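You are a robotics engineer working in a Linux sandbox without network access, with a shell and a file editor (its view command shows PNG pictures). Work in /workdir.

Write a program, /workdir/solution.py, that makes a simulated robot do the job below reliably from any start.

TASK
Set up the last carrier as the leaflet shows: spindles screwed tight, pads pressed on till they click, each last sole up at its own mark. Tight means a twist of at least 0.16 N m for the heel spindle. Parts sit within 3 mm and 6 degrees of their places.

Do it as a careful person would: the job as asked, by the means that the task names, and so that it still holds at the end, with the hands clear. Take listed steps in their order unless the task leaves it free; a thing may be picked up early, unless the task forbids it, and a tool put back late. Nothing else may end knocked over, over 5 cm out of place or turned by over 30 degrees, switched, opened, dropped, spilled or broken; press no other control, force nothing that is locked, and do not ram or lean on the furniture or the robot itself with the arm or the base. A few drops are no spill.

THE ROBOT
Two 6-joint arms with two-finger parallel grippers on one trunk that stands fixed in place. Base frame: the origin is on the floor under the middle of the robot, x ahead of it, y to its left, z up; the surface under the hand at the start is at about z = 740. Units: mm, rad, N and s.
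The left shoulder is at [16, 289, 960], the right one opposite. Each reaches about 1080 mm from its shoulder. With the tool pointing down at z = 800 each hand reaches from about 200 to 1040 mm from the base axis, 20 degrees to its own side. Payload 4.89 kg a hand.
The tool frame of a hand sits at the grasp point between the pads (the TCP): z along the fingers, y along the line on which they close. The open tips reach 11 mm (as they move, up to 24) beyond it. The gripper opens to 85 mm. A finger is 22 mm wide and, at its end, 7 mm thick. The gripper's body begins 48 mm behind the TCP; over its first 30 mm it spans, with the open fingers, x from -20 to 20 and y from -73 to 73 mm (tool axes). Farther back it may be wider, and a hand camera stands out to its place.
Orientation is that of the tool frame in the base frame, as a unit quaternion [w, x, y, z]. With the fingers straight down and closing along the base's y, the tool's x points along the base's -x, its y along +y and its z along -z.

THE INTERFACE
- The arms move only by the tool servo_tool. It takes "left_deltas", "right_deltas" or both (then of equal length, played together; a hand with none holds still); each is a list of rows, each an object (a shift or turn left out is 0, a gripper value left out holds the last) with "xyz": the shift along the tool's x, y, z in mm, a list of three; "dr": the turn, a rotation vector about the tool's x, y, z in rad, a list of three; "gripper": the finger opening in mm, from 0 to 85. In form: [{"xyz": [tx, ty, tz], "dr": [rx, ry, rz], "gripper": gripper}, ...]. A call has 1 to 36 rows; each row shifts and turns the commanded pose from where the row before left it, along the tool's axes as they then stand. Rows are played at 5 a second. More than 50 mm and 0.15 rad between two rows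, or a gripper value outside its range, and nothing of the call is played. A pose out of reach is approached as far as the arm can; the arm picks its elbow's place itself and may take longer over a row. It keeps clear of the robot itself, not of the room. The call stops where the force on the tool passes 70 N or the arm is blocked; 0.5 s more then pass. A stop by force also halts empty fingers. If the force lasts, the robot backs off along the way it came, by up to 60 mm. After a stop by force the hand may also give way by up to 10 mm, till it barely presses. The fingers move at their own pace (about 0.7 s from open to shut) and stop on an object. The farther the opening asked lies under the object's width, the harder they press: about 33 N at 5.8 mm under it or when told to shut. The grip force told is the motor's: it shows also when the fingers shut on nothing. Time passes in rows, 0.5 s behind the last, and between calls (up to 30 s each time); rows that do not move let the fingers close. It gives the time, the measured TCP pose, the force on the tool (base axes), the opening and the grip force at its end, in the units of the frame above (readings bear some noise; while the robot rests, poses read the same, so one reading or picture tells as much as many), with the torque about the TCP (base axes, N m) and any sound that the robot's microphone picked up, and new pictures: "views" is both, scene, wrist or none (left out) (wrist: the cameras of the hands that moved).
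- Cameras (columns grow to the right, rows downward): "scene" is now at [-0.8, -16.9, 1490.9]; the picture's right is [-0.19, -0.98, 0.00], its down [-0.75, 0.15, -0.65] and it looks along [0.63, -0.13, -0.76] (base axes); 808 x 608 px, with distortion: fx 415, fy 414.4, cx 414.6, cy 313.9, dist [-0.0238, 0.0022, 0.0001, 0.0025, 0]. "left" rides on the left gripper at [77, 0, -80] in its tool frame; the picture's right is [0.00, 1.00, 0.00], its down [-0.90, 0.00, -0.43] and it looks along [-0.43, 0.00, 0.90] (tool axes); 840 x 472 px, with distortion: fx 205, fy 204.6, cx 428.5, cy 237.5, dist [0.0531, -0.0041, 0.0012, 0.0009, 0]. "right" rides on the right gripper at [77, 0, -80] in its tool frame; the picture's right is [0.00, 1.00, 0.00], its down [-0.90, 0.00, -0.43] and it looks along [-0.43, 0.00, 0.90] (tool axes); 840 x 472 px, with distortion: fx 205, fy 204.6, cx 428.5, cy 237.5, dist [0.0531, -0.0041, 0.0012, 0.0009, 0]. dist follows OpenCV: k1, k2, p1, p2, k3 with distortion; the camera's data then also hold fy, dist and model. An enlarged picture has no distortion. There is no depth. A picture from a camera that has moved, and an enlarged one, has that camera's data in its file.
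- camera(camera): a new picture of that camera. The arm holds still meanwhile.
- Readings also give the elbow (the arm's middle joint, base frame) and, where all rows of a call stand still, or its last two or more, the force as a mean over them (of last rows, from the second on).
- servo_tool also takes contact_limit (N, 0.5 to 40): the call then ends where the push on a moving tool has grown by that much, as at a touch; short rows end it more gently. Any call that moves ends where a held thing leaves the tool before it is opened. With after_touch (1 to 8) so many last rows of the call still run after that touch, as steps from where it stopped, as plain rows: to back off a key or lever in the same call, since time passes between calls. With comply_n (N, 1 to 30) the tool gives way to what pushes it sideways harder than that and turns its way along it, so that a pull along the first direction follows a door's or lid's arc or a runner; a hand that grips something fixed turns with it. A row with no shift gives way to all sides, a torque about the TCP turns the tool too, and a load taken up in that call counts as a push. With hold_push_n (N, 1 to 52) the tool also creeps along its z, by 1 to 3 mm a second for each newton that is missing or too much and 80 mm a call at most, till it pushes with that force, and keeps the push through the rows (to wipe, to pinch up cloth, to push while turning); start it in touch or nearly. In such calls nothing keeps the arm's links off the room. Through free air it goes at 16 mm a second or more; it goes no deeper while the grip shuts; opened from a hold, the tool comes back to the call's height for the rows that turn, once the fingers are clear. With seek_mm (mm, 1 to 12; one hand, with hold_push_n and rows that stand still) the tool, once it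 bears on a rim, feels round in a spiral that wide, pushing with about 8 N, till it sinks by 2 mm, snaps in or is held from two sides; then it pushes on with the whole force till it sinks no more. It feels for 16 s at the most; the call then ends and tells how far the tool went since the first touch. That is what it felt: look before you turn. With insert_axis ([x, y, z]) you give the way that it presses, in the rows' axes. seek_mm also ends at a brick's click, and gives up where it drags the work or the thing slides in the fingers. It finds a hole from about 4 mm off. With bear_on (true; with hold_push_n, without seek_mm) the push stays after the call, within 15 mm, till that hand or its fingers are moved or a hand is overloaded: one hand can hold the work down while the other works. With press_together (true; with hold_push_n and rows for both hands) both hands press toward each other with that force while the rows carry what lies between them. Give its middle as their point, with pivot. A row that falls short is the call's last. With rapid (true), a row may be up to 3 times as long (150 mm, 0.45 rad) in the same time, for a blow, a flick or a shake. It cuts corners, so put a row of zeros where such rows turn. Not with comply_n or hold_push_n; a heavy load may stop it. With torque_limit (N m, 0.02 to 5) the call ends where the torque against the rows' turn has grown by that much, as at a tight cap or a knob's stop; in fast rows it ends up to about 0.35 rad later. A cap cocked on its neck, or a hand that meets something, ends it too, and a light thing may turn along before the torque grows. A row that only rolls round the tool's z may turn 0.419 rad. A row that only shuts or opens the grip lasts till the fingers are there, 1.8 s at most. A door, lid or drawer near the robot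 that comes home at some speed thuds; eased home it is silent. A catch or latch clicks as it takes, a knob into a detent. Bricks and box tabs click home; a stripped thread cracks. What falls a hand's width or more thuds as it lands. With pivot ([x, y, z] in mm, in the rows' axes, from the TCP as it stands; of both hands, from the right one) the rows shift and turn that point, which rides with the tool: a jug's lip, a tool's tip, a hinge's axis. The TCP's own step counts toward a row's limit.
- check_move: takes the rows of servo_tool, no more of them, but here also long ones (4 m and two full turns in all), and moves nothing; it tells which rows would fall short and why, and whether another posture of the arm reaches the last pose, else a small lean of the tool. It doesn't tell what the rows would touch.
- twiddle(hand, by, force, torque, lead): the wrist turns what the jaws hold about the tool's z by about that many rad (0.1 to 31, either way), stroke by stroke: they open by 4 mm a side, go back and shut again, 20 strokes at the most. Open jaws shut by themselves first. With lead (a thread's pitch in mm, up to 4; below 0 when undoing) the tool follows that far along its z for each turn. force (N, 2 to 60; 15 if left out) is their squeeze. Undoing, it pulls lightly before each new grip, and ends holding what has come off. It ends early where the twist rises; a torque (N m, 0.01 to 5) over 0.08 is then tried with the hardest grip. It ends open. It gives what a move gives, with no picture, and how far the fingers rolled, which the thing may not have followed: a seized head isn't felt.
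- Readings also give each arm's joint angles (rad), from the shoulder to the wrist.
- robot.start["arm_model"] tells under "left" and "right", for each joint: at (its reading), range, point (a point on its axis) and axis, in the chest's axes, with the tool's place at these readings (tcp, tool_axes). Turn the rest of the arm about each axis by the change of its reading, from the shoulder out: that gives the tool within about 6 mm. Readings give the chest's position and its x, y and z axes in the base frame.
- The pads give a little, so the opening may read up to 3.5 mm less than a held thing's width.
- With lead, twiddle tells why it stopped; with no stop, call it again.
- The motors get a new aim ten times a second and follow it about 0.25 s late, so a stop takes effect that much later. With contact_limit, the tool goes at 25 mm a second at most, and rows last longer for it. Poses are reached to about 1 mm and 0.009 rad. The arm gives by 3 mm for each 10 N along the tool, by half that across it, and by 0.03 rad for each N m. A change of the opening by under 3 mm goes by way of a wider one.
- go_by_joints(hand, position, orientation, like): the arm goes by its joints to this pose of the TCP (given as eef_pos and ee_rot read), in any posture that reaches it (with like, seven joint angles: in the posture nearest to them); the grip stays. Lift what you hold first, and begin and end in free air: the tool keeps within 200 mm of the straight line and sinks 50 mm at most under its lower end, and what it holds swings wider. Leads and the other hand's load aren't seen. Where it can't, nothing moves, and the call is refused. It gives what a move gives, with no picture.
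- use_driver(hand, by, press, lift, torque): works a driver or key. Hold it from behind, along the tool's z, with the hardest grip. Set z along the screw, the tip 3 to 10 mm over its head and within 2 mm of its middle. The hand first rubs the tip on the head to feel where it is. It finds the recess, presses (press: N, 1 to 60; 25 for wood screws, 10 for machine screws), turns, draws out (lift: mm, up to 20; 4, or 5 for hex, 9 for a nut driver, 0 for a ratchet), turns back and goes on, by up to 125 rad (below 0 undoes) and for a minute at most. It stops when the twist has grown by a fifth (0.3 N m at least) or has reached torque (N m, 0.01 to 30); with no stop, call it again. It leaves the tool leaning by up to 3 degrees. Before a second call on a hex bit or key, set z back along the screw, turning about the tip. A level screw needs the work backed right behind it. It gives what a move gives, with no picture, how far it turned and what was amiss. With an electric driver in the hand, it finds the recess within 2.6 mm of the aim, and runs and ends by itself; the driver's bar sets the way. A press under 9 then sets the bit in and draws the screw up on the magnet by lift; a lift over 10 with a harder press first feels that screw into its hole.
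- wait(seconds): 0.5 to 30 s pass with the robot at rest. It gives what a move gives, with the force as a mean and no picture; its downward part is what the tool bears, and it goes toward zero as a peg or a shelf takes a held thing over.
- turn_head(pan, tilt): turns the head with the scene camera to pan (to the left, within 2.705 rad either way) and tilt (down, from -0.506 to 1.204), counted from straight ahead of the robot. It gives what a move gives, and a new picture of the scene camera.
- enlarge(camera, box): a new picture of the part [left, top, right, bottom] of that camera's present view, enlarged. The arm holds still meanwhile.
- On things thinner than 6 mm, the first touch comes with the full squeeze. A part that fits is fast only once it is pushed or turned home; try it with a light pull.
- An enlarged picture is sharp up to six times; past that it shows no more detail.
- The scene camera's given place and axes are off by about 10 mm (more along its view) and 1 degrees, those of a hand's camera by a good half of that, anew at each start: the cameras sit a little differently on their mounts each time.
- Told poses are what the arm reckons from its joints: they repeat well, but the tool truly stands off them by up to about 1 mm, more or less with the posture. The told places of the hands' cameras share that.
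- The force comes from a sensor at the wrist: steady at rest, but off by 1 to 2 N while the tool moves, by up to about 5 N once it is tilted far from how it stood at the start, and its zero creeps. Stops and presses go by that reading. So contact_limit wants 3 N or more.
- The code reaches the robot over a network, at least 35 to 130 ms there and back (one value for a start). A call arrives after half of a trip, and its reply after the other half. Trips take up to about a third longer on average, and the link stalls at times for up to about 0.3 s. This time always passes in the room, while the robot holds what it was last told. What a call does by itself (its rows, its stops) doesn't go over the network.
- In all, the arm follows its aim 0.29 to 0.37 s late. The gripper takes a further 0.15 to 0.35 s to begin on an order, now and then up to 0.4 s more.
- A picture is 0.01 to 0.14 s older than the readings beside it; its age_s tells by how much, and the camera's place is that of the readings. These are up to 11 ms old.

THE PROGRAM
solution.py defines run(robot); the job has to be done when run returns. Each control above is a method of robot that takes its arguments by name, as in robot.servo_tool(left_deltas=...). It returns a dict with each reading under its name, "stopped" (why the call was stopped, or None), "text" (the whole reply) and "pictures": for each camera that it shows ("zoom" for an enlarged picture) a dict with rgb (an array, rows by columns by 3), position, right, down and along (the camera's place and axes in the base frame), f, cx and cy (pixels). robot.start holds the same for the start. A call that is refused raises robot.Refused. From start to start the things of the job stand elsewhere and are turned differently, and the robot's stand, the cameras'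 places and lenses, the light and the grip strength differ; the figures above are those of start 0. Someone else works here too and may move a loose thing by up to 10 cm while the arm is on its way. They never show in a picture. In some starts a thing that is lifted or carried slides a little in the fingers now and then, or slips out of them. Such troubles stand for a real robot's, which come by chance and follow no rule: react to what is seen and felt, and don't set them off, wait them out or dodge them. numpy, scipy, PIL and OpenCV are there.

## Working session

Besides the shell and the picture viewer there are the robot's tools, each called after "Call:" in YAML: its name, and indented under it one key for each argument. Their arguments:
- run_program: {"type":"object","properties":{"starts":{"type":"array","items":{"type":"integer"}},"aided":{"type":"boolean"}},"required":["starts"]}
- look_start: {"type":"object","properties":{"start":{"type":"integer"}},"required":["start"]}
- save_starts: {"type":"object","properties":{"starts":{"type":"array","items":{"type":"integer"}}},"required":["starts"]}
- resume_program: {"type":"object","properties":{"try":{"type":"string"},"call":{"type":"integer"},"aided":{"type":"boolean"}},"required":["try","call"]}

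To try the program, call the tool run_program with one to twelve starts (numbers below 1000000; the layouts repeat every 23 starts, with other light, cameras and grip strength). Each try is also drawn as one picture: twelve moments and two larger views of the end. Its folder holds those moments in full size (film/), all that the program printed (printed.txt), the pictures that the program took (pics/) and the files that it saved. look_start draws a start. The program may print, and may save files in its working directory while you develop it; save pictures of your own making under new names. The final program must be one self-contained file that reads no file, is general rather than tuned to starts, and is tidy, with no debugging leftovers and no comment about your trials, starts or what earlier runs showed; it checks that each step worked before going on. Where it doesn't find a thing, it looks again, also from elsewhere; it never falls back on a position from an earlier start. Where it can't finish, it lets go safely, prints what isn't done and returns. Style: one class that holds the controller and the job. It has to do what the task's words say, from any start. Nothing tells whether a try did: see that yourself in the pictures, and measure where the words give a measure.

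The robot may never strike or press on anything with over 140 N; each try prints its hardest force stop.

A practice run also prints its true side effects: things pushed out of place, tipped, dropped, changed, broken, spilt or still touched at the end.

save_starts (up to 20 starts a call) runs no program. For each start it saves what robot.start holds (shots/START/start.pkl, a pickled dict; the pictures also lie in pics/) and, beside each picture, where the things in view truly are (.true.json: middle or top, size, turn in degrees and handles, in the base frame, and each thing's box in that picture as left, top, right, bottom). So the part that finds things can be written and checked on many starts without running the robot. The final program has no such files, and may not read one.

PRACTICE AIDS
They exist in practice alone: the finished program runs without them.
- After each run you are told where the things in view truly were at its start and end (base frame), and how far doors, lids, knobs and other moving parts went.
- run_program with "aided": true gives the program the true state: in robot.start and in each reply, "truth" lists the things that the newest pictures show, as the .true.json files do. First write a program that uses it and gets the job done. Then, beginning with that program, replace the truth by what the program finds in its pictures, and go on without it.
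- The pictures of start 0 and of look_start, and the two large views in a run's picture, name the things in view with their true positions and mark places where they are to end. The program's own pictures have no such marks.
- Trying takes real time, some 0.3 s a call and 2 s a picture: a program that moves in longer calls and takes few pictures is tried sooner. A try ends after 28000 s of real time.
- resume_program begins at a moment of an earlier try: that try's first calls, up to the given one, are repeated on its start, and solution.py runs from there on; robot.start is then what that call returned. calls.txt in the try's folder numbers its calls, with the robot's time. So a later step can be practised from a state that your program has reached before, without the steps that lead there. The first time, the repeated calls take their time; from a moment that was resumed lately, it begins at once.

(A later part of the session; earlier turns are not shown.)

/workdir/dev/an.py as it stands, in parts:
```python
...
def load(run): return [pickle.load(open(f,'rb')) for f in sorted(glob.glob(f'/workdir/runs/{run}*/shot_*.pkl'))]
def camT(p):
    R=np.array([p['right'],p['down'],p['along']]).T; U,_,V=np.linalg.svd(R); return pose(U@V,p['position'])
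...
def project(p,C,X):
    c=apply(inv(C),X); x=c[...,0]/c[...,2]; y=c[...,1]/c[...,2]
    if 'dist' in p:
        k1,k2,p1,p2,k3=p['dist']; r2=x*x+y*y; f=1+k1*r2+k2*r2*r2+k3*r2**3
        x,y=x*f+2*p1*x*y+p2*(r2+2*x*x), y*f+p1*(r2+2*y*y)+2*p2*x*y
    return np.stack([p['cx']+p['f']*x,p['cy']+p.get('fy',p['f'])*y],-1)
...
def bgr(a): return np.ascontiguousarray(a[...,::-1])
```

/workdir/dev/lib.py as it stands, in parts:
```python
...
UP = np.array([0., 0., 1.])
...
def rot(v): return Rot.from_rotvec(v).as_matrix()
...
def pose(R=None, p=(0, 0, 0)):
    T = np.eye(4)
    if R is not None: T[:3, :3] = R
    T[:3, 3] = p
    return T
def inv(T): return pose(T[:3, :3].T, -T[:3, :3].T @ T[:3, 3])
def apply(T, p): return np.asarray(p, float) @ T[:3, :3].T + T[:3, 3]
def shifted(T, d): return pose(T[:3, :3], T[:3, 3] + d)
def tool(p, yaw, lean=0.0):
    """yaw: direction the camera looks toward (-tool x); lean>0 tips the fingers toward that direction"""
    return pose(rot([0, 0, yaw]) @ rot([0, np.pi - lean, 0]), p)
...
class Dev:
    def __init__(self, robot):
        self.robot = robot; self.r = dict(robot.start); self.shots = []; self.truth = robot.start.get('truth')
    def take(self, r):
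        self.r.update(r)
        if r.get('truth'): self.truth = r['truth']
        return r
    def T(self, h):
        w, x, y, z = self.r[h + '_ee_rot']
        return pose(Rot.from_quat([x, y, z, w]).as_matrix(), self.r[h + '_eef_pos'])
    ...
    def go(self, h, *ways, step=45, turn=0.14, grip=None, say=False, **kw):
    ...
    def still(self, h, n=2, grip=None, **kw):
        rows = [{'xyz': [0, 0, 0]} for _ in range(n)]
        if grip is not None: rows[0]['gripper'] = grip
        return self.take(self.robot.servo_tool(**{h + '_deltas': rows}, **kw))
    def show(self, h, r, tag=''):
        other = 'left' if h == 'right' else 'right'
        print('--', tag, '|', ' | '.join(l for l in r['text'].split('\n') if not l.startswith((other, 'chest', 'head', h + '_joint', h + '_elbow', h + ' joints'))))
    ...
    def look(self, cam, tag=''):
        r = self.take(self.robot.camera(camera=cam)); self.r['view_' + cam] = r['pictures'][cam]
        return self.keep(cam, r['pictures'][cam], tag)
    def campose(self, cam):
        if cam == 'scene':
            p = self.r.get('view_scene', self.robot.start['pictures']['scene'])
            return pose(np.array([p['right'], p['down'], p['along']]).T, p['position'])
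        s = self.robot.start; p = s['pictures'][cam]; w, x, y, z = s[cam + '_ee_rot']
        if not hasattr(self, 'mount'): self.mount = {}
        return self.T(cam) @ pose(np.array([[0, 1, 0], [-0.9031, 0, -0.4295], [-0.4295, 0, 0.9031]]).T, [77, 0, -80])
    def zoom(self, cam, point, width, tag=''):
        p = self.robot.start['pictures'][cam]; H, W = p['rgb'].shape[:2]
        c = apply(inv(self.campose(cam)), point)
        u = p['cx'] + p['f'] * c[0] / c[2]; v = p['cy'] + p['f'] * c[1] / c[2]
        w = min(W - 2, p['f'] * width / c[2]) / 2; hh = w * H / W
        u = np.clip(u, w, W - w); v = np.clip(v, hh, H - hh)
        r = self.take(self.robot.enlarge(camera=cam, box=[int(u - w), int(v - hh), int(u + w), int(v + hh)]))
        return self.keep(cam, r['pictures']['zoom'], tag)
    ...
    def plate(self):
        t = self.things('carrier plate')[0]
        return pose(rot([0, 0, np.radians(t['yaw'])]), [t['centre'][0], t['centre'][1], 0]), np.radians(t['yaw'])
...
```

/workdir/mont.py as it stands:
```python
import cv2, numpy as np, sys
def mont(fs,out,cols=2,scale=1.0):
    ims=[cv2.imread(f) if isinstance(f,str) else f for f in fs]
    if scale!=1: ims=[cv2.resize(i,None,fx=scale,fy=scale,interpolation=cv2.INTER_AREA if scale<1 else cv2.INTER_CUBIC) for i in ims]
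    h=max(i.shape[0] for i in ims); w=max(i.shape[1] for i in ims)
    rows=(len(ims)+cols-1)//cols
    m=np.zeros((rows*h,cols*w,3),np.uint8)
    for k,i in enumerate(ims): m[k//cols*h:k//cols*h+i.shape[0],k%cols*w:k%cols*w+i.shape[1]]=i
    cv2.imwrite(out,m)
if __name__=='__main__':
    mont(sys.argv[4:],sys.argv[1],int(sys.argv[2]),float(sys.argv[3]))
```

View /workdir/pics/a.png

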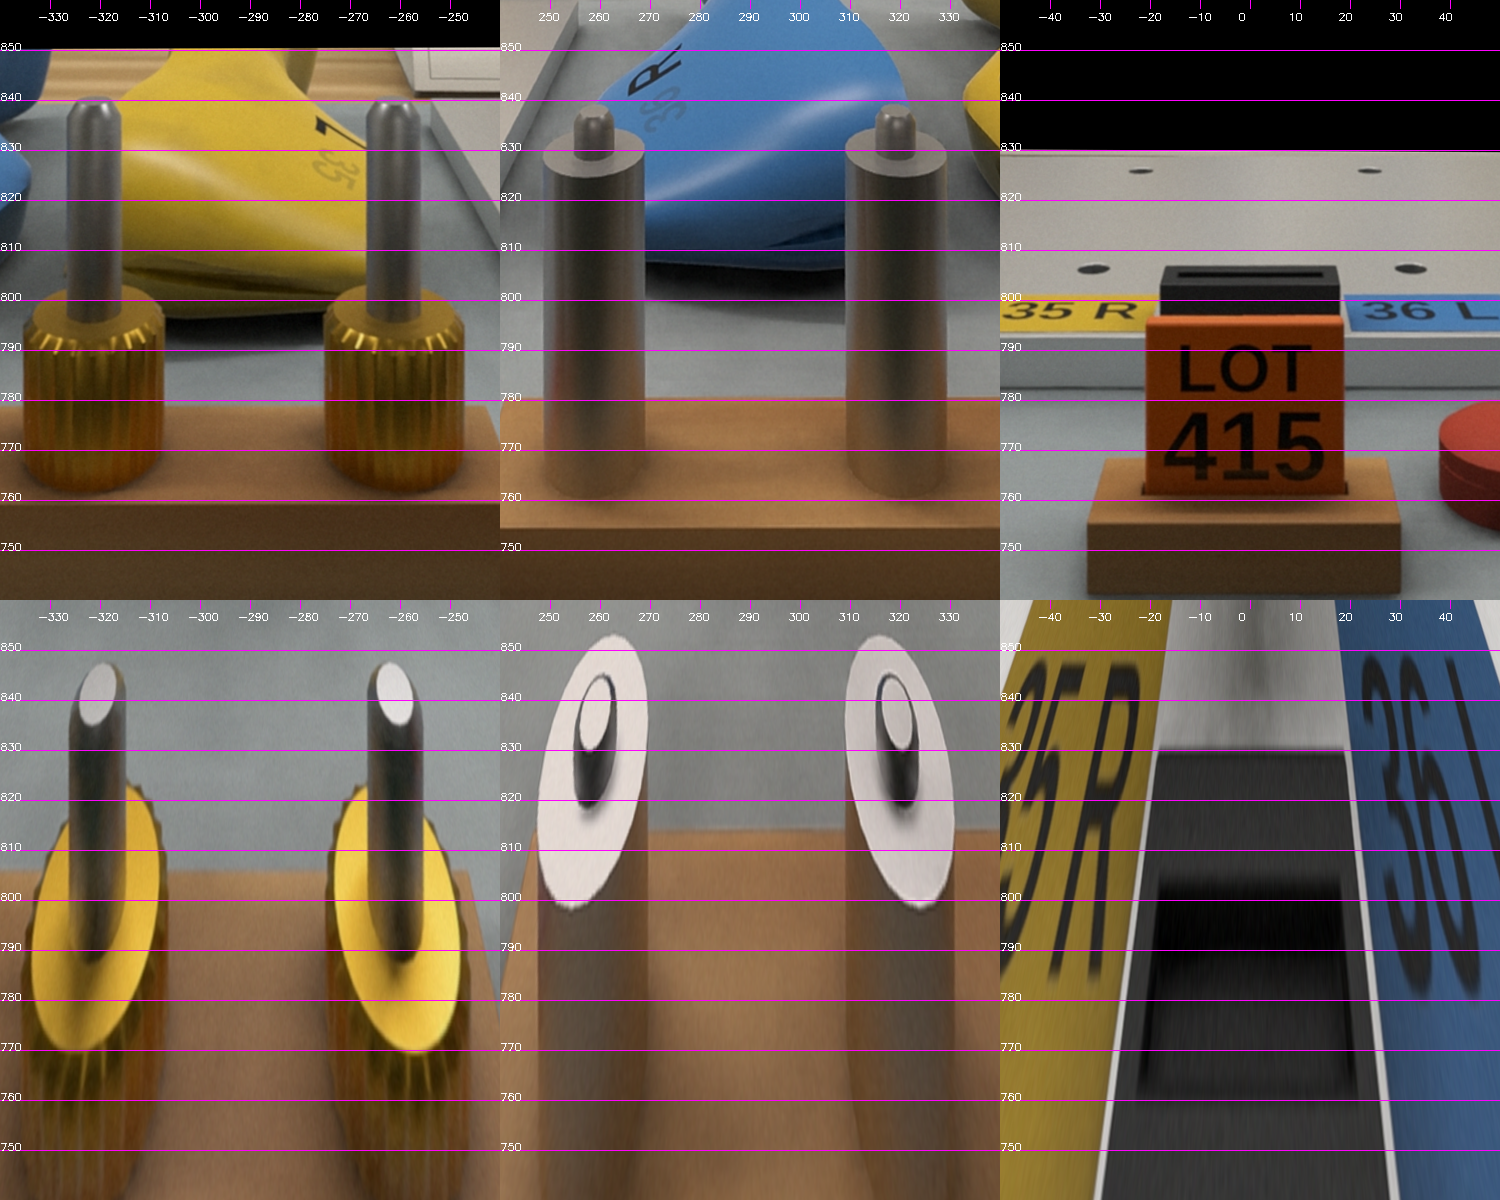

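```bash
cd /workdir/dev
cat > a4.py <<'EOF'
from an import *
S=[s for s in load('005')+load('004') if s['tag']=='lasts']
cal=pickle.load(open('cal005.pkl','rb')); D,P,z=cal['right']; P=shifted(P,[0,0,z-761])
def masks(rgb):
    f=cv2.GaussianBlur(rgb.astype(np.float32),(0,0),0.6); r,g,b=f[...,0],f[...,1],f[...,2]; s=r+g+b+1
    yel=(b/s<0.14)&(g/r.clip(1)>0.7)&(s>100); blu=((b-r)/s>0.16)&(s>60)
    out=[]
    for m in (yel,blu):
        n,l,st,c=cv2.connectedComponentsWithStats(m.astype(np.uint8)); m=(l==1+st[1:,4].argmax()).astype(np.uint8)
        cs,_=cv2.findContours(m,cv2.RETR_EXTERNAL,cv2.CHAIN_APPROX_NONE); m=np.zeros_like(m); cv2.drawContours(m,cs,-1,1,-1); out.append(m>0)
    return out
vis=[];M=[]
for s in S:
    y,b=masks(s['pic']['rgb']); v=bgr(s['pic']['rgb']).copy(); C=camT(s['pic'])@D
    occ=np.zeros(y.shape,np.uint8)
    for px in (260,320,380,440):
        pts=np.array([[px+12*np.cos(a),-182.5+12*np.sin(a),zz] for a in np.arange(0,6.3,0.4) for zz in (769,842)])
        if (apply(inv(C),apply(P,pts))[:,2]>20).all(): cv2.fillConvexPoly(occ,cv2.convexHull(project(s['pic'],C,apply(P,pts)).astype(np.int32)),1)
    occ=(occ>0)|(s['pic']['rgb'].max(2)<40)
    M.append((y,b,occ,C))
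    for m,col in ((y,(0,0,255)),(b,(0,255,0))):
        cv2.drawContours(v,cv2.findContours(m.astype(np.uint8),cv2.RETR_EXTERNAL,cv2.CHAIN_APPROX_NONE)[0],-1,col,2)
    vis.append(v)
mont(vis,'../pics/a.png',4,0.5)
pickle.dump((M,P),open('lastmasks.pkl','wb'))
EOF
python3 a4.py
```

```text
(no output)
```

View /workdir/pics/a.png

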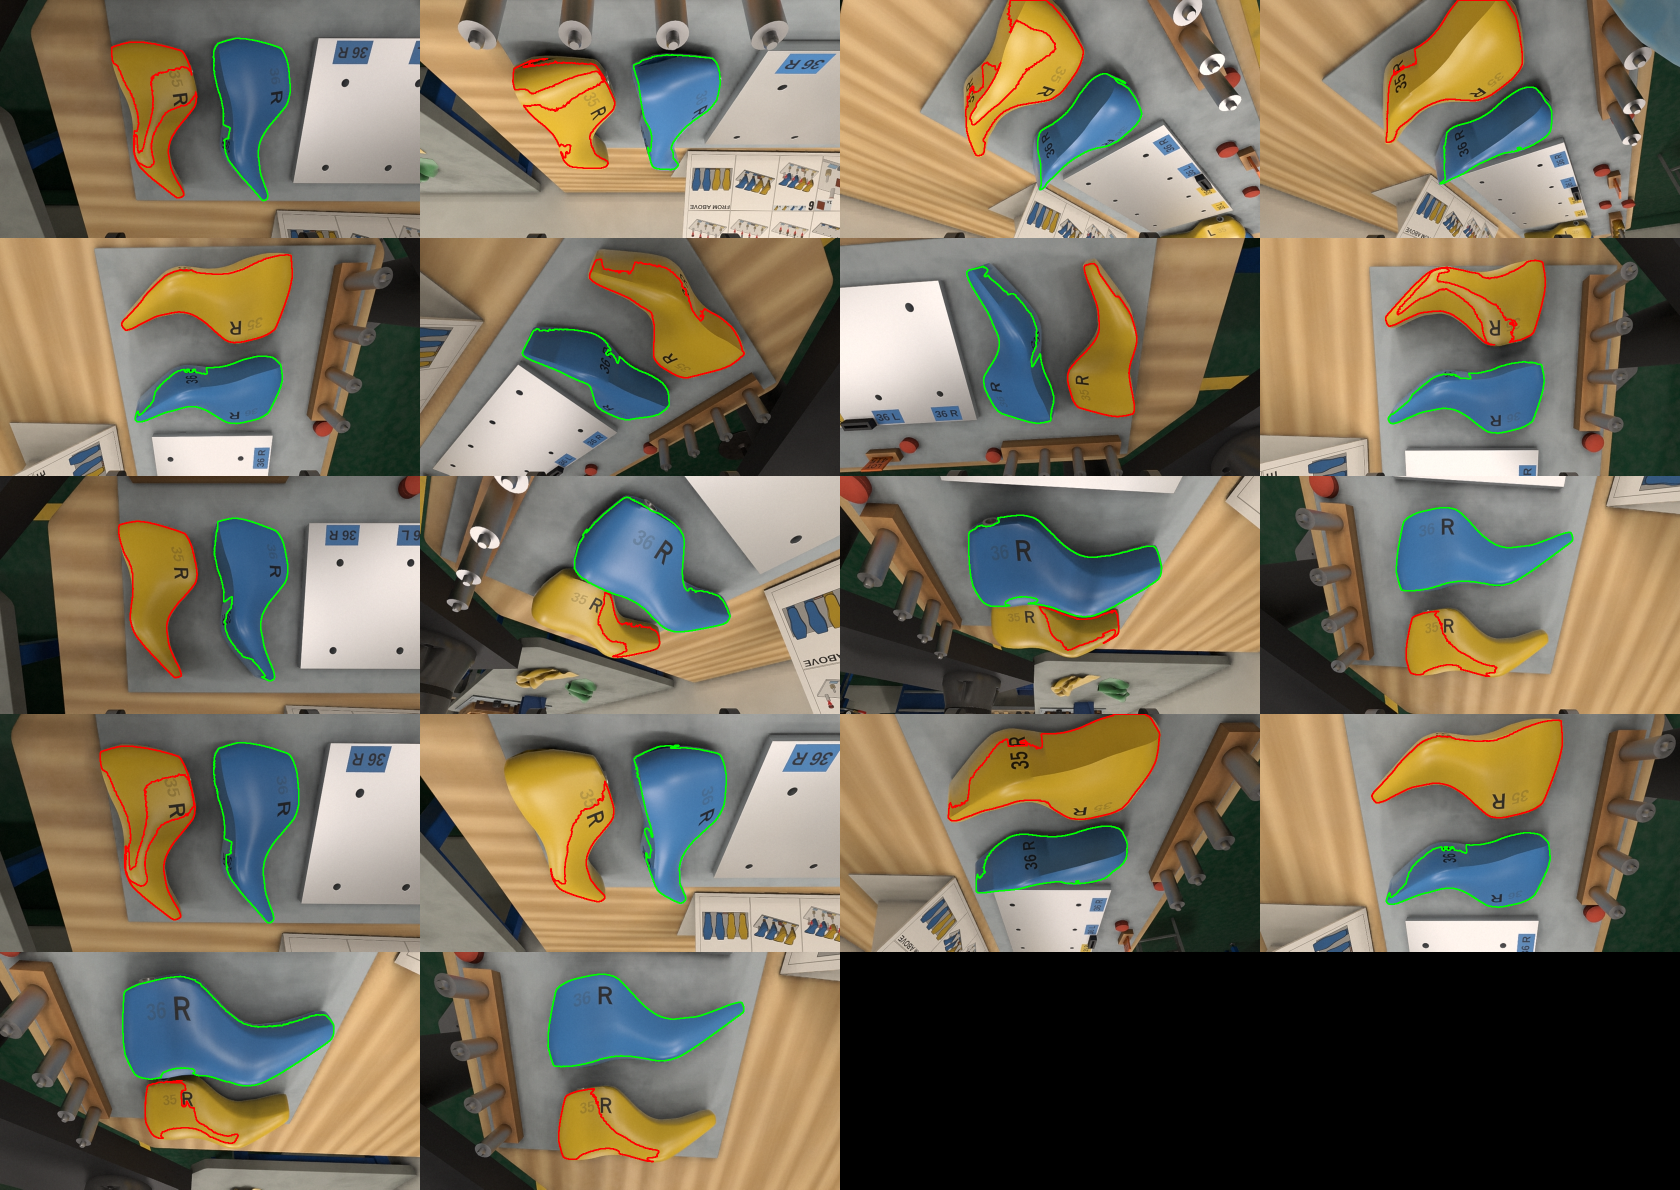

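```bash
cd /workdir/dev; python3 - <<'EOF'
s=open('a4.py').read()
s=s.replace("yel=(b/s<0.14)&(g/r.clip(1)>0.7)&(s>100); blu=((b-r)/s>0.16)&(s>60)","yel=((r-b)/s>0.13)&((g-b)/(r-b).clip(1)>0.68)&(g<r)&(s>100); blu=((b-r)/s>0.085)&(s>60)&(b>g*1.1)")
open('a4.py','w').write(s)
EOF
python3 a4.py; cat > a5.py <<'EOF'
from an import *
S=[s for s in load('005')+load('004') if s['tag']=='lasts']
M,P=pickle.load(open('lastmasks.pkl','rb'))
from scipy import ndimage as ni
out={}
for idx,cx in ((1,280),(0,410)):
    xs=np.arange(cx-70,cx+70,1.);ys=np.arange(-125,135,1.);zs=np.arange(749,845,1.)
    G=np.stack(np.meshgrid(xs,ys,zs,indexing='ij'),-1).reshape(-1,3).astype(np.float32)
    bad=np.zeros(len(G),np.int8); live=np.arange(len(G))
    for s,m in zip(S,M):
        uv=np.round(project(s['pic'],m[3],apply(P,G[live]))).astype(int)
        ins=(uv[:,0]>=0)&(uv[:,0]<840)&(uv[:,1]>=0)&(uv[:,1]<472)
        ok=m[idx]|m[2]
        other=np.linalg.norm(apply(inv(P),m[3][:3,3])[0]-(690-cx))<np.linalg.norm(apply(inv(P),m[3][:3,3])[0]-cx)
        if other: ok=ok|cv2.dilate(m[1-idx].astype(np.uint8),np.ones((7,7))).astype(bool)
        b=np.zeros(len(live),bool); b[ins]=~ok[uv[ins,1],uv[ins,0]]
        bad[live[b]]+=1; live=live[bad[live]<2]
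    V=(bad<2).reshape(len(xs),len(ys),len(zs)); l,n=ni.label(V); V=l==np.bincount(l[l>0]).argmax()
    out[idx]=(V,np.array([xs[0],ys[0],zs[0]])); pts=np.argwhere(V)+out[idx][1]; print(V.sum()/1000,pts.mean(0),pts.min(0),pts.max(0))
pickle.dump(out,open('hull.pkl','wb'))
V,o=out[1]; ims=[]
for y in range(-100,121,20):
    im=cv2.resize((V[:,int(y-o[1]),::-1].T*200).astype(np.uint8),None,fx=2.5,fy=2.5,interpolation=0); im=cv2.cvtColor(im,8); cv2.putText(im,str(y),(5,15),0,0.5,(0,255,0)); im[:,::50]=(90,0,90); im[::-50]=(90,0,90); ims.append(im)
top=cv2.resize((V.sum(2)[:,::-1].T*3).astype(np.uint8),None,fx=2.77,fy=2.77,interpolation=0)
mont(ims,'../pics/b.png',3); b=cv2.imread('../pics/b.png'); t=np.zeros((b.shape[0],top.shape[1],3),np.uint8); t[:top.shape[0]]=top[...,None]; cv2.imwrite('../pics/b.png',np.hstack([b,t]))
EOF
python3 a5.py
```

```text
800.353 [295.03 -13.87 780.  ] [ 235. -107.  749.] [344. 117. 836.]
802.678 [423.23 -16.65 782.33] [ 366. -103.  749.] [475. 112. 838.]
```

View /workdir/pics/b.png

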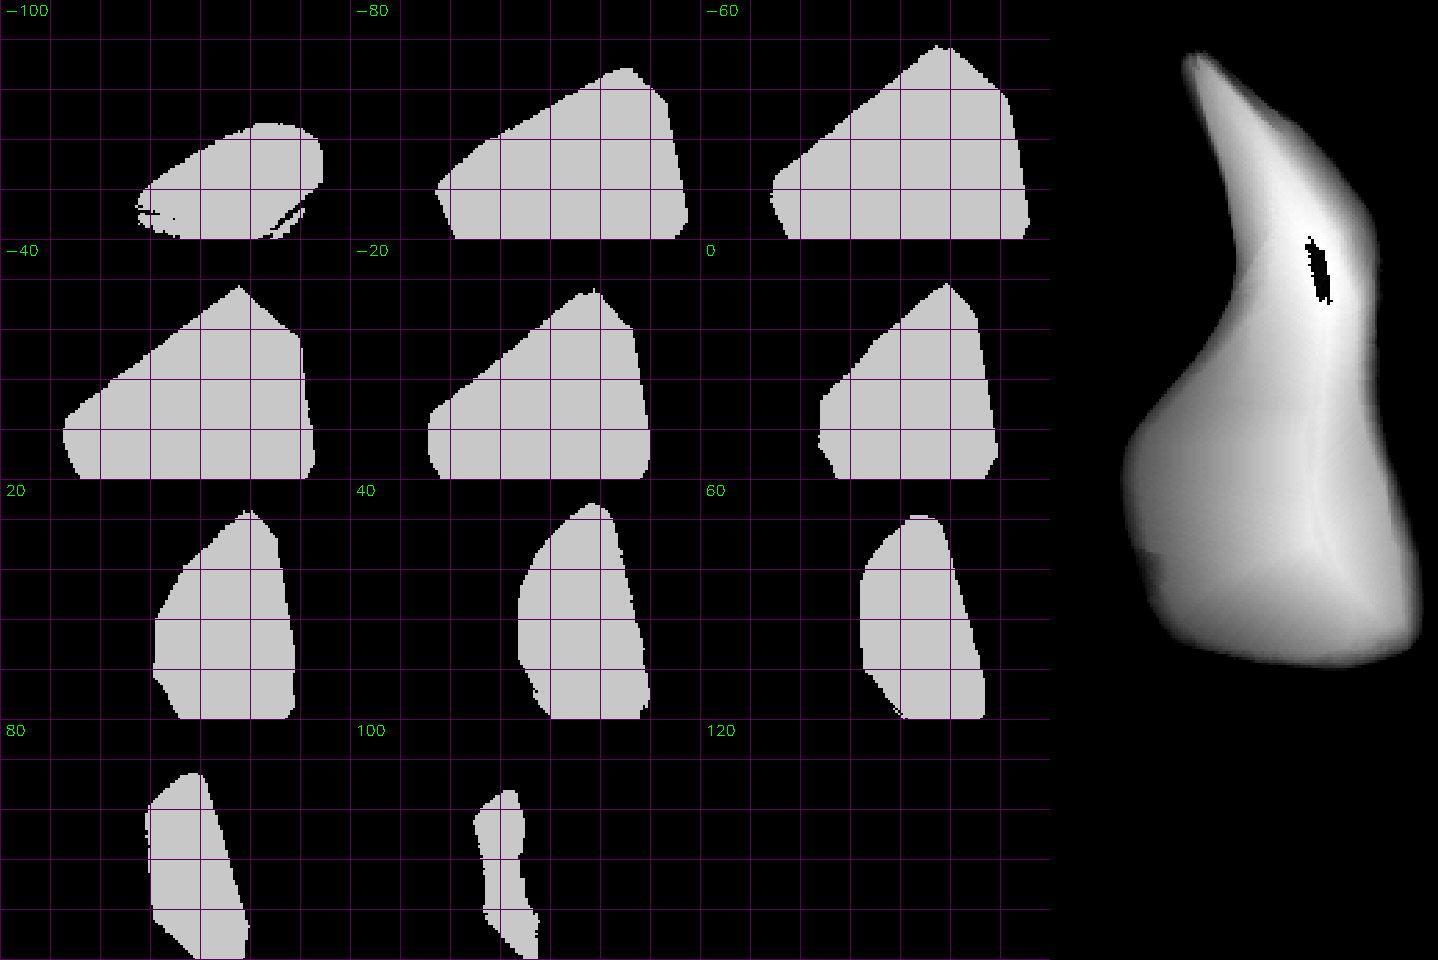

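```bash
cd /workdir; cat > dev/s2.py <<'EOF'
def frames(d):
    P, yaw = d.plate()
    return {'left': P @ pose(rot([0, 0, 0.003]), [0.49, 0.28, 1.56]), 'right': P @ pose(rot([0, 0, 0.0025]), [1.29, 1.23, -0.73])}, yaw + np.pi / 2
EOF
cat > dev/e3.py <<'EOF'
def run(robot):
    d = Dev(robot); F, fwd = frames(d); h = 'left'; P = F[h]
    d.go('right', tool([400, -550, 1100], -0.3))
    yaw = fwd + np.pi / 2
    G = tool(apply(P, [-260, -182.5, 798]), yaw)
    d.go(h, shifted(G, 90 * UP), grip=45); d.go(h, shifted(G, 20 * UP), step=20); d.go(h, G, step=8, say=True)
    d.show(h, d.still(h, 1, grip=15), 'close')
    d.show(h, d.go(h, shifted(G, 20 * UP), shifted(G, 40 * UP), step=10), 'lift')
    d.look(h, 'held')
    H = tool(apply(P, [-156, -52.5, 761 + 39]), yaw)
    d.go(h, shifted(G, 90 * UP), shifted(H, 90 * UP), shifted(H, 20 * UP), step=30)
    d.go(h, shifted(H, 4 * UP), step=8, say=True)
    d.zoom(h, H[:3, 3] - 20 * UP, 150, 'above')
    print('H', H[:3, 3])
    d.show(h, d.go(h, shifted(H, -12 * UP), step=2, contact_limit=5), 'touch')
    d.show(h, d.still(h, 3, hold_push_n=8, seek_mm=3), 'seek')
    d.zoom('scene', H[:3, 3], 200)
    for i in range(2):
        d.show(h, d.take(robot.twiddle(hand=h, by=31, force=15, torque=0.25, lead=1.5)), 'twiddle')
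    d.zoom('scene', H[:3, 3], 200)
    d.go(h, shifted(d.T(h), 100 * UP), step=20, grip=45)
    d.zoom('scene', H[:3, 3], 200)
EOF
cat dev/lib.py dev/s2.py dev/e3.py > solution.py
```

```text
(no output)
```

Call:
run_program:
  starts: [2]
  aided: true

```text
start 2: the program ran to its end; ended at 167 s after 18 calls; force stops 0; side effects: none; picture: runs/006_start2/film.png
truly, at the start (base frame, mm): carrier plate middle [690.0, -68.0, 763.0], turned -135.0 degrees; toe post middle [378.0, -123.0, 799.0], turned -135.0 degrees; left-foot yellow last middle [892.0, 127.0, 779.0], turned -53.0 degrees; toe post middle [335.0, -166.0, 799.0], turned -135.0 degrees; right-foot yellow last middle [403.0, -362.0, 779.0], turned -37.0 degrees; toe post middle [293.0, -208.0, 799.0], turned -135.0 degrees; left-foot blue last middle [984.0, 218.0, 779.0], turned -53.0 degrees; toe post middle [250.0, -250.0, 799.0], turned -135.0 degrees; right-foot blue last middle [496.0, -269.0, 779.0], turned -37.0 degrees; lot tag middle [561.0, 61.0, 774.0], turned -135.0 degrees; heel spindle middle [873.0, 372.0, 800.0], turned -135.0 degrees; toe pad middle [660.0, 206.0, 757.0], turned 66.0 degrees; heel spindle middle [830.0, 329.0, 800.0], turned -135.0 degrees; toe pad middle [681.0, 148.0, 757.0], turned 176.0 degrees; heel spindle middle [788.0, 287.0, 800.0], turned -135.0 degrees; toe pad middle [536.0, 4.0, 757.0], turned 124.0 degrees
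truly, at the end (base frame, mm): carrier plate middle [689.0, -68.0, 763.0], turned -134.0 degrees; toe post middle [378.0, -123.0, 799.0], turned -135.0 degrees; left-foot yellow last middle [892.0, 127.0, 779.0], turned -53.0 degrees; toe post middle [335.0, -166.0, 799.0], turned -135.0 degrees; right-foot yellow last middle [403.0, -362.0, 779.0], turned -37.0 degrees; toe post middle [293.0, -208.0, 799.0], turned -135.0 degrees; left-foot blue last middle [983.0, 218.0, 779.0], turned -53.0 degrees; toe post middle [250.0, -250.0, 799.0], turned -135.0 degrees; right-foot blue last middle [495.0, -269.0, 779.0], turned -37.0 degrees; lot tag middle [561.0, 61.0, 774.0], turned -135.0 degrees; heel spindle middle [873.0, 372.0, 800.0], turned -135.0 degrees; toe pad middle [660.0, 206.0, 757.0], turned 66.0 degrees; heel spindle middle [830.0, 329.0, 800.0], turned -135.0 degrees; toe pad middle [681.0, 148.0, 757.0], turned 176.0 degrees; heel spindle middle [788.0, 287.0, 800.0], turned -135.0 degrees; toe pad middle [536.0, 4.0, 757.0], turned 124.0 degrees
go left err [-0.62 -0.21 -0.24] [ 1.85  0.77 -0.49] F [-1.1, -0.2, 1.1] None
-- close | clock: 9.9 | left_eef_pos: [744.4, 244.9, 800.0] | left_ee_rot: [0.0, -0.383, 0.924, 0.0] | left_contact_force: [-1.0, -0.4, 0.5] | left_mean force: [-0.95, -0.36, 0.68] | left_moment: [-0.02, -0.19, 0.0] | left_opening: 28.1 | left_gripper_force: 32.7
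-- lift | clock: 11.8 | left_eef_pos: [742.9, 244.5, 839.4] | left_ee_rot: [0.0, -0.383, 0.924, 0.0] | left_contact_force: [-1.5, 0.2, -1.3] | left_mean force: [-1.31, -0.05, -1.27] | left_moment: [-0.03, -0.2, 0.01] | left_opening: 28.1 | left_gripper_force: 33.1
go left err [ 0.42 -0.01  0.36] [-0.    0.   -0.49] F [-0.9, -0.1, -1.0] None
H [762.59  79.11 801.56]
go left err [ -0.14  -0.15 -11.54] [-0.    0.   -0.49] F [-0.1, -0.2, -1.5] stopped in row 4 (left hand): the force on the tool changed by as much as was asked; the commanded pose now lies on the row's line, as far along as the tool got
-- touch | clock: 18.2 | left_eef_pos: [762.8, 79.1, 801.1] | left_ee_rot: [0.0, -0.383, 0.924, 0.0] | left_contact_force: [-0.1, -0.2, -1.5] | left_moment: [-0.06, -0.1, 0.0] | left_opening: 28.1 | left_gripper_force: 32.4 | stopped in row 4 (left hand): the force on the tool changed by as much as was asked; the commanded pose now lies on the row's line, as far along as the tool got
-- seek | clock: 35.5 | left_eef_pos: [760.2, 79.9, 800.3] | left_ee_rot: [0.0, -0.407, 0.914, 0.003] | left_contact_force: [5.4, -3.8, 10.3] | left_mean force: [-0.34, -0.04, 5.69] | left_moment: [-0.05, -0.04, 0.01] | left_opening: 28.1 | left_gripper_force: 32.8 | the left tool went since the first touch: [-2.8, 1.0, -0.6]
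-- twiddle | clock: 102.0 | left_eef_pos: [760.7, 80.9, 796.7] | left_ee_rot: [0.003, 0.997, 0.074, -0.001] | left_contact_force: [-1.0, -0.1, 0.2] | left_mean force: [-0.92, -0.24, -0.51] | left_moment: [0.01, -0.13, -0.01] | left_opening: 42.1 | left_gripper_force: 0.1 | fingers rolled: 19.548 | strokes: 7
-- twiddle | clock: 164.5 | left_eef_pos: [760.8, 80.4, 793.9] | left_ee_rot: [-0.007, 0.997, 0.072, -0.004] | left_contact_force: [-0.5, 0.7, 0.9] | left_mean force: [-0.68, 0.4, 0.8] | left_moment: [-0.11, -0.09, 0.01] | left_opening: 42.1 | left_gripper_force: 0.0 | fingers rolled: 15.708 | strokes: 6
```

```bash
cd /workdir; python3 mont.py pics/a.png 3 0.66 $(ls runs/006_start2/pics/*.png | sed -n '4,9p')
```

```text
(no output)
```

View /workdir/pics/a.png

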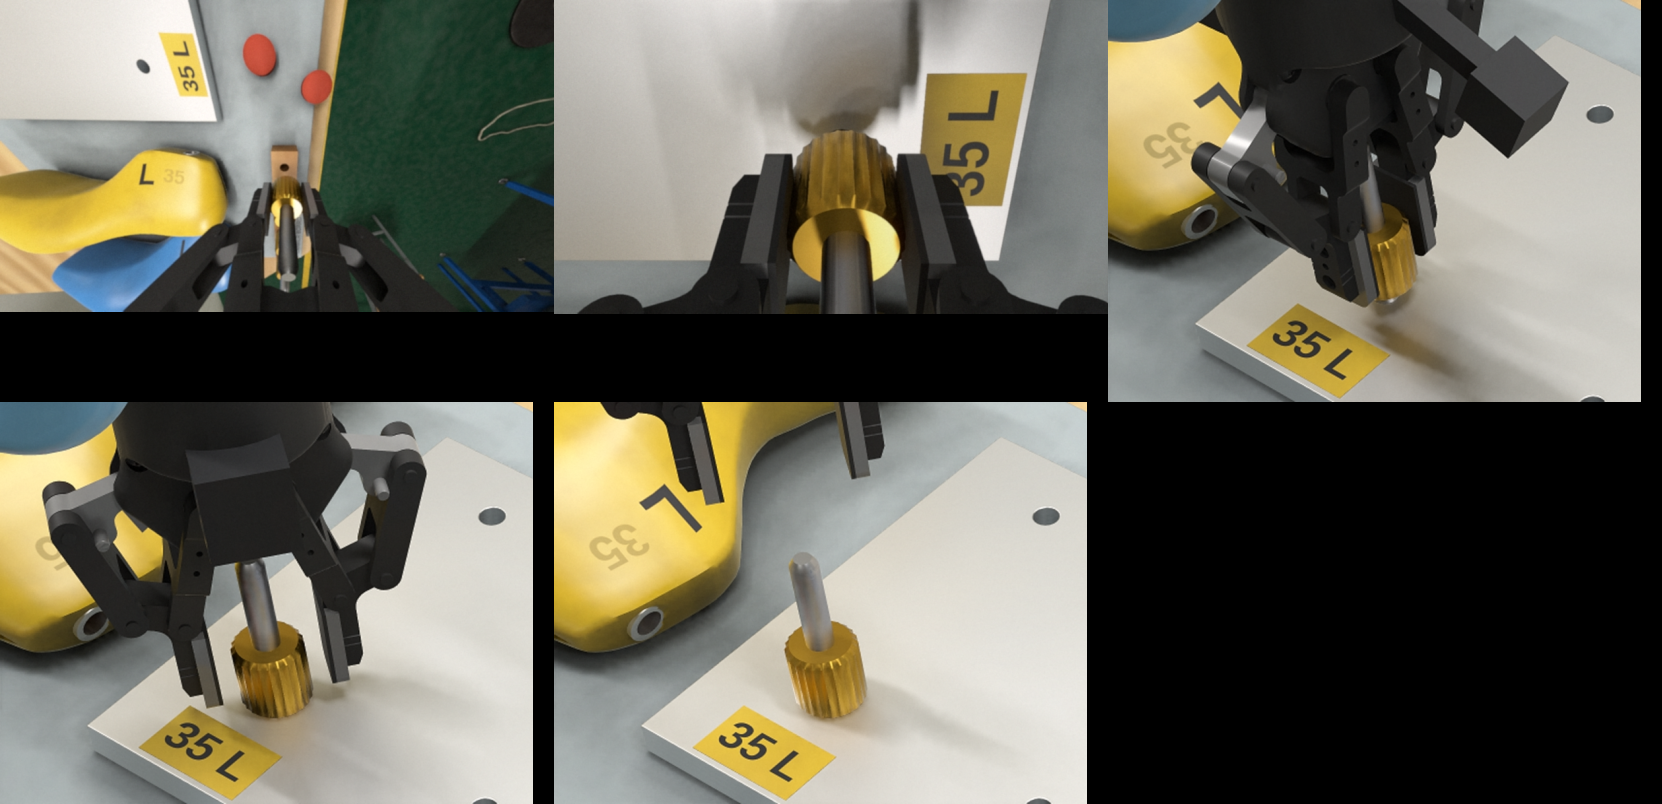

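```bash
cd /workdir; cat runs/006_start2/calls.txt | tr '\n' ';'; cat > dev/e4.py <<'EOF'
def run(robot):
    d = Dev(robot); h = 'left'
    d.show(h, d.still(h, 3, hold_push_n=5), 'push')
    for k in range(12):
        q6 = d.r[h + '_joint angles'][6]
        room = q6 + 2.95
        n = int(room / 0.4)
        r = d.take(robot.servo_tool(left_deltas=[{'dr': [0, 0, 0.4]}] * n, hold_push_n=5, torque_limit=0.12))
        d.show(h, r, 'turn %.2f' % (n * 0.4)); print(q6, d.r[h + '_joint angles'][6])
        if r['stopped']: break
        d.still(h, 1, grip=40)
        d.take(robot.servo_tool(left_deltas=[{'dr': [0, 0, -0.4]}] * 14 + [{'xyz': [0, 0, 0]}]))
        d.show(h, d.still(h, 1, grip=15), 'regrip')
    for k in range(6):
        r = d.take(robot.servo_tool(left_deltas=[{'dr': [0, 0, 0.02]}] * 2 + [{'xyz': [0, 0, 0]}] * 3))
        d.show(h, r, 'more'); print(d.r[h + '_joint angles'][6])
    d.zoom('scene', d.T(h)[:3, 3], 200)
EOF
cat dev/lib.py dev/s2.py dev/e4.py > solution.py; sed -i 's/self.robot.start\[.pictures.\]\[cam\]/self.cams[cam]/; s/self.r.get(.view_scene., self.robot.start\[.pictures.\]\[.scene.\])/self.r.get("view_scene", self.cams["scene"])/' dev/lib.py; python3 - <<'EOF'
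s=open('/workdir/dev/lib.py').read()
s=s.replace("self.shots = [];","self.shots = []; self.cams = pickle.load(open('/workdir/shots/2/start.pkl', 'rb'))['pictures'];")
s=s.replace("""        s = self.robot.start; p = s['pictures'][cam]; w, x, y, z = s[cam + '_ee_rot']
        if not hasattr(self, 'mount'): self.mount = {}
""","")
open('/workdir/dev/lib.py','w').write(s)
EOF
cat dev/lib.py dev/s2.py dev/e4.py > solution.py
```

```text
1 2.9 s servo_tool;2 5.2 s servo_tool;3 7.0 s servo_tool;4 8.7 s servo_tool;5 9.9 s servo_tool;6 11.8 s servo_tool;7 11.9 s camera;8 15.1 s servo_tool;9 16.6 s servo_tool;10 16.7 s enlarge;11 18.2 s servo_tool;12 35.5 s servo_tool;13 35.6 s enlarge;14 102.0 s twiddle;15 164.5 s twiddle;16 164.6 s enlarge;17 166.7 s servo_tool;18 166.8 s enlarge;
```

Call:
resume_program:
  try: "runs/006_start2"
  call: 11

```text
start 2: the program ran to its end; ended at 154 s after 56 calls; force stops 0; side effects: carrier spindle3 is still touched; picture: runs/007_start2/film.png
truly, at the start (base frame, mm): carrier plate middle [690.0, -68.0, 763.0], turned -135.0 degrees; toe post middle [378.0, -123.0, 799.0], turned -135.0 degrees; left-foot yellow last middle [892.0, 127.0, 779.0], turned -53.0 degrees; toe post middle [335.0, -166.0, 799.0], turned -135.0 degrees; right-foot yellow last middle [403.0, -362.0, 779.0], turned -37.0 degrees; toe post middle [293.0, -208.0, 799.0], turned -135.0 degrees; left-foot blue last middle [984.0, 218.0, 779.0], turned -53.0 degrees; toe post middle [250.0, -250.0, 799.0], turned -135.0 degrees; right-foot blue last middle [496.0, -269.0, 779.0], turned -37.0 degrees; lot tag middle [561.0, 61.0, 774.0], turned -135.0 degrees; heel spindle middle [873.0, 372.0, 800.0], turned -135.0 degrees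; toe pad middle [660.0, 206.0, 757.0], turned 66.0 degrees; heel spindle middle [830.0, 329.0, 800.0], turned -135.0 degrees; toe pad middle [681.0, 148.0, 757.0], turned 176.0 degrees; heel spindle middle [788.0, 287.0, 800.0], turned -135.0 degrees; toe pad middle [536.0, 4.0, 757.0], turned 124.0 degrees
truly, at the end (base frame, mm): carrier plate middle [690.0, -68.0, 763.0], turned -135.0 degrees; toe post middle [378.0, -123.0, 799.0], turned -135.0 degrees; left-foot yellow last middle [892.0, 127.0, 779.0], turned -53.0 degrees; toe post middle [335.0, -166.0, 799.0], turned -135.0 degrees; right-foot yellow last middle [403.0, -362.0, 779.0], turned -37.0 degrees; toe post middle [293.0, -208.0, 799.0], turned -135.0 degrees; left-foot blue last middle [983.0, 218.0, 779.0], turned -53.0 degrees; toe post middle [250.0, -250.0, 799.0], turned -135.0 degrees; right-foot blue last middle [495.0, -269.0, 779.0], turned -37.0 degrees; lot tag middle [561.0, 61.0, 774.0], turned -135.0 degrees; heel spindle middle [873.0, 372.0, 800.0], turned -135.0 degrees; toe pad middle [660.0, 206.0, 757.0], turned 66.0 degrees; heel spindle middle [830.0, 329.0, 800.0], turned -135.0 degrees; toe pad middle [681.0, 148.0, 757.0], turned 176.0 degrees; heel spindle middle [788.0, 287.0, 800.0], turned -135.0 degrees; toe pad middle [536.0, 4.0, 757.0], turned 124.0 degrees
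.7, 2.8] | left_moment: [0.03, -0.1, 0.05] | left_opening: 28.1 | left_gripper_force: 32.5
2.663 -2.932
-- regrip | clock: 133.4 | left_eef_pos: [764.0, 79.1, 788.5] | left_ee_rot: [-0.001, 0.93, -0.368, 0.001] | left_contact_force: [-0.2, -0.2, 7.5] | left_mean force: [0.12, -0.37, 7.69] | left_moment: [-0.06, 0.01, -0.01] | left_opening: 28.1 | left_gripper_force: 32.5
-- turn 5.60 | clock: 137.7 | left_eef_pos: [764.1, 79.5, 787.3] | left_ee_rot: [0.0, 0.999, -0.037, -0.001] | left_contact_force: [1.3, -0.7, 6.2] | left_moment: [0.03, 0.08, 0.03] | left_opening: 28.1 | left_gripper_force: 32.5
2.667 -2.937
-- regrip | clock: 144.3 | left_eef_pos: [763.8, 79.3, 788.6] | left_ee_rot: [-0.001, 0.93, -0.367, 0.0] | left_contact_force: [-0.7, -1.2, 7.2] | left_mean force: [-0.2, -1.01, 7.27] | left_moment: [0.1, -0.13, -0.03] | left_opening: 28.1 | left_gripper_force: 33.2
-- more | clock: 146.0 | left_eef_pos: [763.8, 79.3, 788.6] | left_ee_rot: [-0.001, 0.923, -0.386, 0.0] | left_contact_force: [0.4, 0.3, 7.9] | left_mean force: [0.25, 0.25, 7.78] | left_moment: [-0.03, -0.05, 0.03] | left_opening: 28.1 | left_gripper_force: 33.0
2.628
-- more | clock: 147.7 | left_eef_pos: [763.7, 79.3, 788.6] | left_ee_rot: [0.0, 0.915, -0.403, 0.001] | left_contact_force: [0.6, -0.4, 7.2] | left_mean force: [0.65, -0.46, 7.04] | left_moment: [0.06, -0.01, 0.04] | left_opening: 28.1 | left_gripper_force: 32.9
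2.59
-- more | clock: 149.3 | left_eef_pos: [763.7, 79.3, 788.6] | left_ee_rot: [-0.001, 0.906, -0.423, 0.001] | left_contact_force: [0.1, -0.9, 7.8] | left_mean force: [0.06, -0.94, 7.73] | left_moment: [0.13, -0.08, 0.03] | left_opening: 28.1 | left_gripper_force: 32.8
2.545
-- more | clock: 151.0 | left_eef_pos: [763.7, 79.3, 788.6] | left_ee_rot: [0.0, 0.898, -0.439, 0.001] | left_contact_force: [0.7, -0.5, 8.2] | left_mean force: [0.59, -0.5, 8.14] | left_moment: [0.08, -0.03, 0.04] | left_opening: 28.1 | left_gripper_force: 32.3
2.51
-- more | clock: 152.7 | left_eef_pos: [763.7, 79.3, 788.6] | left_ee_rot: [0.0, 0.889, -0.459, 0.002] | left_contact_force: [0.8, -0.8, 7.6] | left_mean force: [0.98, -0.9, 7.67] | left_moment: [0.1, 0.01, 0.02] | left_opening: 28.1 | left_gripper_force: 33.3
2.466
-- more | clock: 154.3 | left_eef_pos: [763.7, 79.3, 788.6] | left_ee_rot: [0.0, 0.88, -0.475, 0.002] | left_contact_force: [0.6, -0.4, 7.7] | left_mean force: [0.64, -0.43, 7.77] | left_moment: [0.07, -0.05, 0.04] | left_opening: 28.1 | left_gripper_force: 32.5
2.429
```

```bash
cd /workdir; grep '^--' runs/007_start2/printed.txt | sed 's/left_//g; s/ee_rot: [^|]*|//; s/| opening.*gripper_force: [0-9.]*//; s/contact_force/F/; s/| mean force: [^|]*//' | head -26; python3 mont.py pics/a.png 1 0.7 $(ls runs/007_start2/pics/*zoom.png | tail -1)
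```

```text
-- push | clock: 19.5 | eef_pos: [762.8, 78.8, 801.2] |  F: [-1.8, 0.5, 4.3] | moment: [-0.03, -0.04, 0.01] 
-- turn 4.00 | clock: 22.4 | eef_pos: [764.5, 79.5, 800.2] |  F: [4.9, 1.0, 1.2] | moment: [-0.03, -0.16, 0.04] 
-- regrip | clock: 29.2 | eef_pos: [763.1, 79.9, 799.2] |  F: [1.5, 1.8, 0.5] | moment: [0.03, -0.11, -0.01] 
-- turn 5.60 | clock: 33.1 | eef_pos: [762.8, 79.5, 798.1] |  F: [-0.8, 2.5, 4.4] | moment: [-0.08, 0.03, 0.03] 
-- regrip | clock: 39.7 | eef_pos: [763.3, 79.6, 795.5] |  F: [1.7, 1.8, 0.8] | moment: [0.07, -0.06, 0.01] 
-- turn 5.60 | clock: 43.6 | eef_pos: [763.5, 79.6, 794.2] |  F: [1.7, 0.1, 3.6] | moment: [0.04, -0.07, 0.06] 
-- regrip | clock: 50.4 | eef_pos: [763.3, 80.1, 792.4] |  F: [0.4, 1.8, 0.6] | moment: [-0.03, -0.17, 0.02] 
-- turn 5.60 | clock: 54.3 | eef_pos: [763.2, 79.6, 791.1] |  F: [-1.1, 1.3, 4.0] | moment: [0.08, -0.09, 0.03] 
-- regrip | clock: 61.5 | eef_pos: [763.3, 79.6, 788.8] |  F: [-0.9, 0.4, 0.0] | moment: [0.04, -0.21, 0.0] 
-- turn 5.60 | clock: 65.4 | eef_pos: [763.1, 79.5, 787.1] |  F: [-1.1, 0.7, 4.6] | moment: [0.05, -0.11, 0.04] 
-- regrip | clock: 72.0 | eef_pos: [763.2, 79.5, 788.6] |  F: [0.8, -1.0, 6.3] | moment: [-0.05, -0.02, 0.02] 
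-- turn 5.60 | clock: 75.9 | eef_pos: [763.6, 79.4, 787.2] |  F: [1.1, -0.4, 5.4] | moment: [0.04, -0.01, 0.04] 
-- regrip | clock: 82.5 | eef_pos: [763.4, 79.6, 788.7] |  F: [-1.7, 0.2, 8.4] | moment: [0.0, -0.17, -0.01] 
-- turn 5.60 | clock: 86.4 | eef_pos: [763.7, 79.7, 787.3] |  F: [1.2, -0.8, 3.3] | moment: [0.05, -0.03, 0.02] 
-- regrip | clock: 92.6 | eef_pos: [763.8, 79.4, 788.5] |  F: [0.3, -0.3, 8.0] | moment: [-0.03, -0.01, -0.02] 
-- turn 5.60 | clock: 96.4 | eef_pos: [764.0, 79.5, 787.3] |  F: [1.7, -0.6, 4.2] | moment: [0.03, 0.02, 0.02] 
-- regrip | clock: 102.6 | eef_pos: [763.9, 79.1, 788.8] |  F: [0.4, -0.1, 7.5] | moment: [-0.02, -0.02, -0.03] 
-- turn 5.60 | clock: 106.5 | eef_pos: [764.1, 79.5, 787.3] |  F: [1.8, -0.3, 3.6] | moment: [-0.04, 0.05, 0.03] 
-- regrip | clock: 112.7 | eef_pos: [764.0, 79.2, 788.6] |  F: [-0.5, -0.2, 7.9] | moment: [-0.05, -0.08, -0.02] 
-- turn 5.60 | clock: 117.1 | eef_pos: [764.0, 79.4, 787.0] |  F: [1.3, -0.5, 3.3] | moment: [-0.03, -0.04, 0.02] 
-- regrip | clock: 123.3 | eef_pos: [764.0, 79.3, 788.7] |  F: [1.2, -1.1, 5.8] | moment: [0.03, 0.11, -0.02] 
-- turn 5.60 | clock: 127.2 | eef_pos: [764.2, 79.6, 787.5] |  F: [0.8, -0.7, 2.8] | moment: [0.03, -0.1, 0.05] 
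-- regrip | clock: 133.4 | eef_pos: [764.0, 79.1, 788.5] |  F: [-0.2, -0.2, 7.5] | moment: [-0.06, 0.01, -0.01] 
-- turn 5.60 | clock: 137.7 | eef_pos: [764.1, 79.5, 787.3] |  F: [1.3, -0.7, 6.2] | moment: [0.03, 0.08, 0.03] 
-- regrip | clock: 144.3 | eef_pos: [763.8, 79.3, 788.6] |  F: [-0.7, -1.2, 7.2] | moment: [0.1, -0.13, -0.03] 
-- more | clock: 146.0 | eef_pos: [763.8, 79.3, 788.6] |  F: [0.4, 0.3, 7.9] | moment: [-0.03, -0.05, 0.03] 
```

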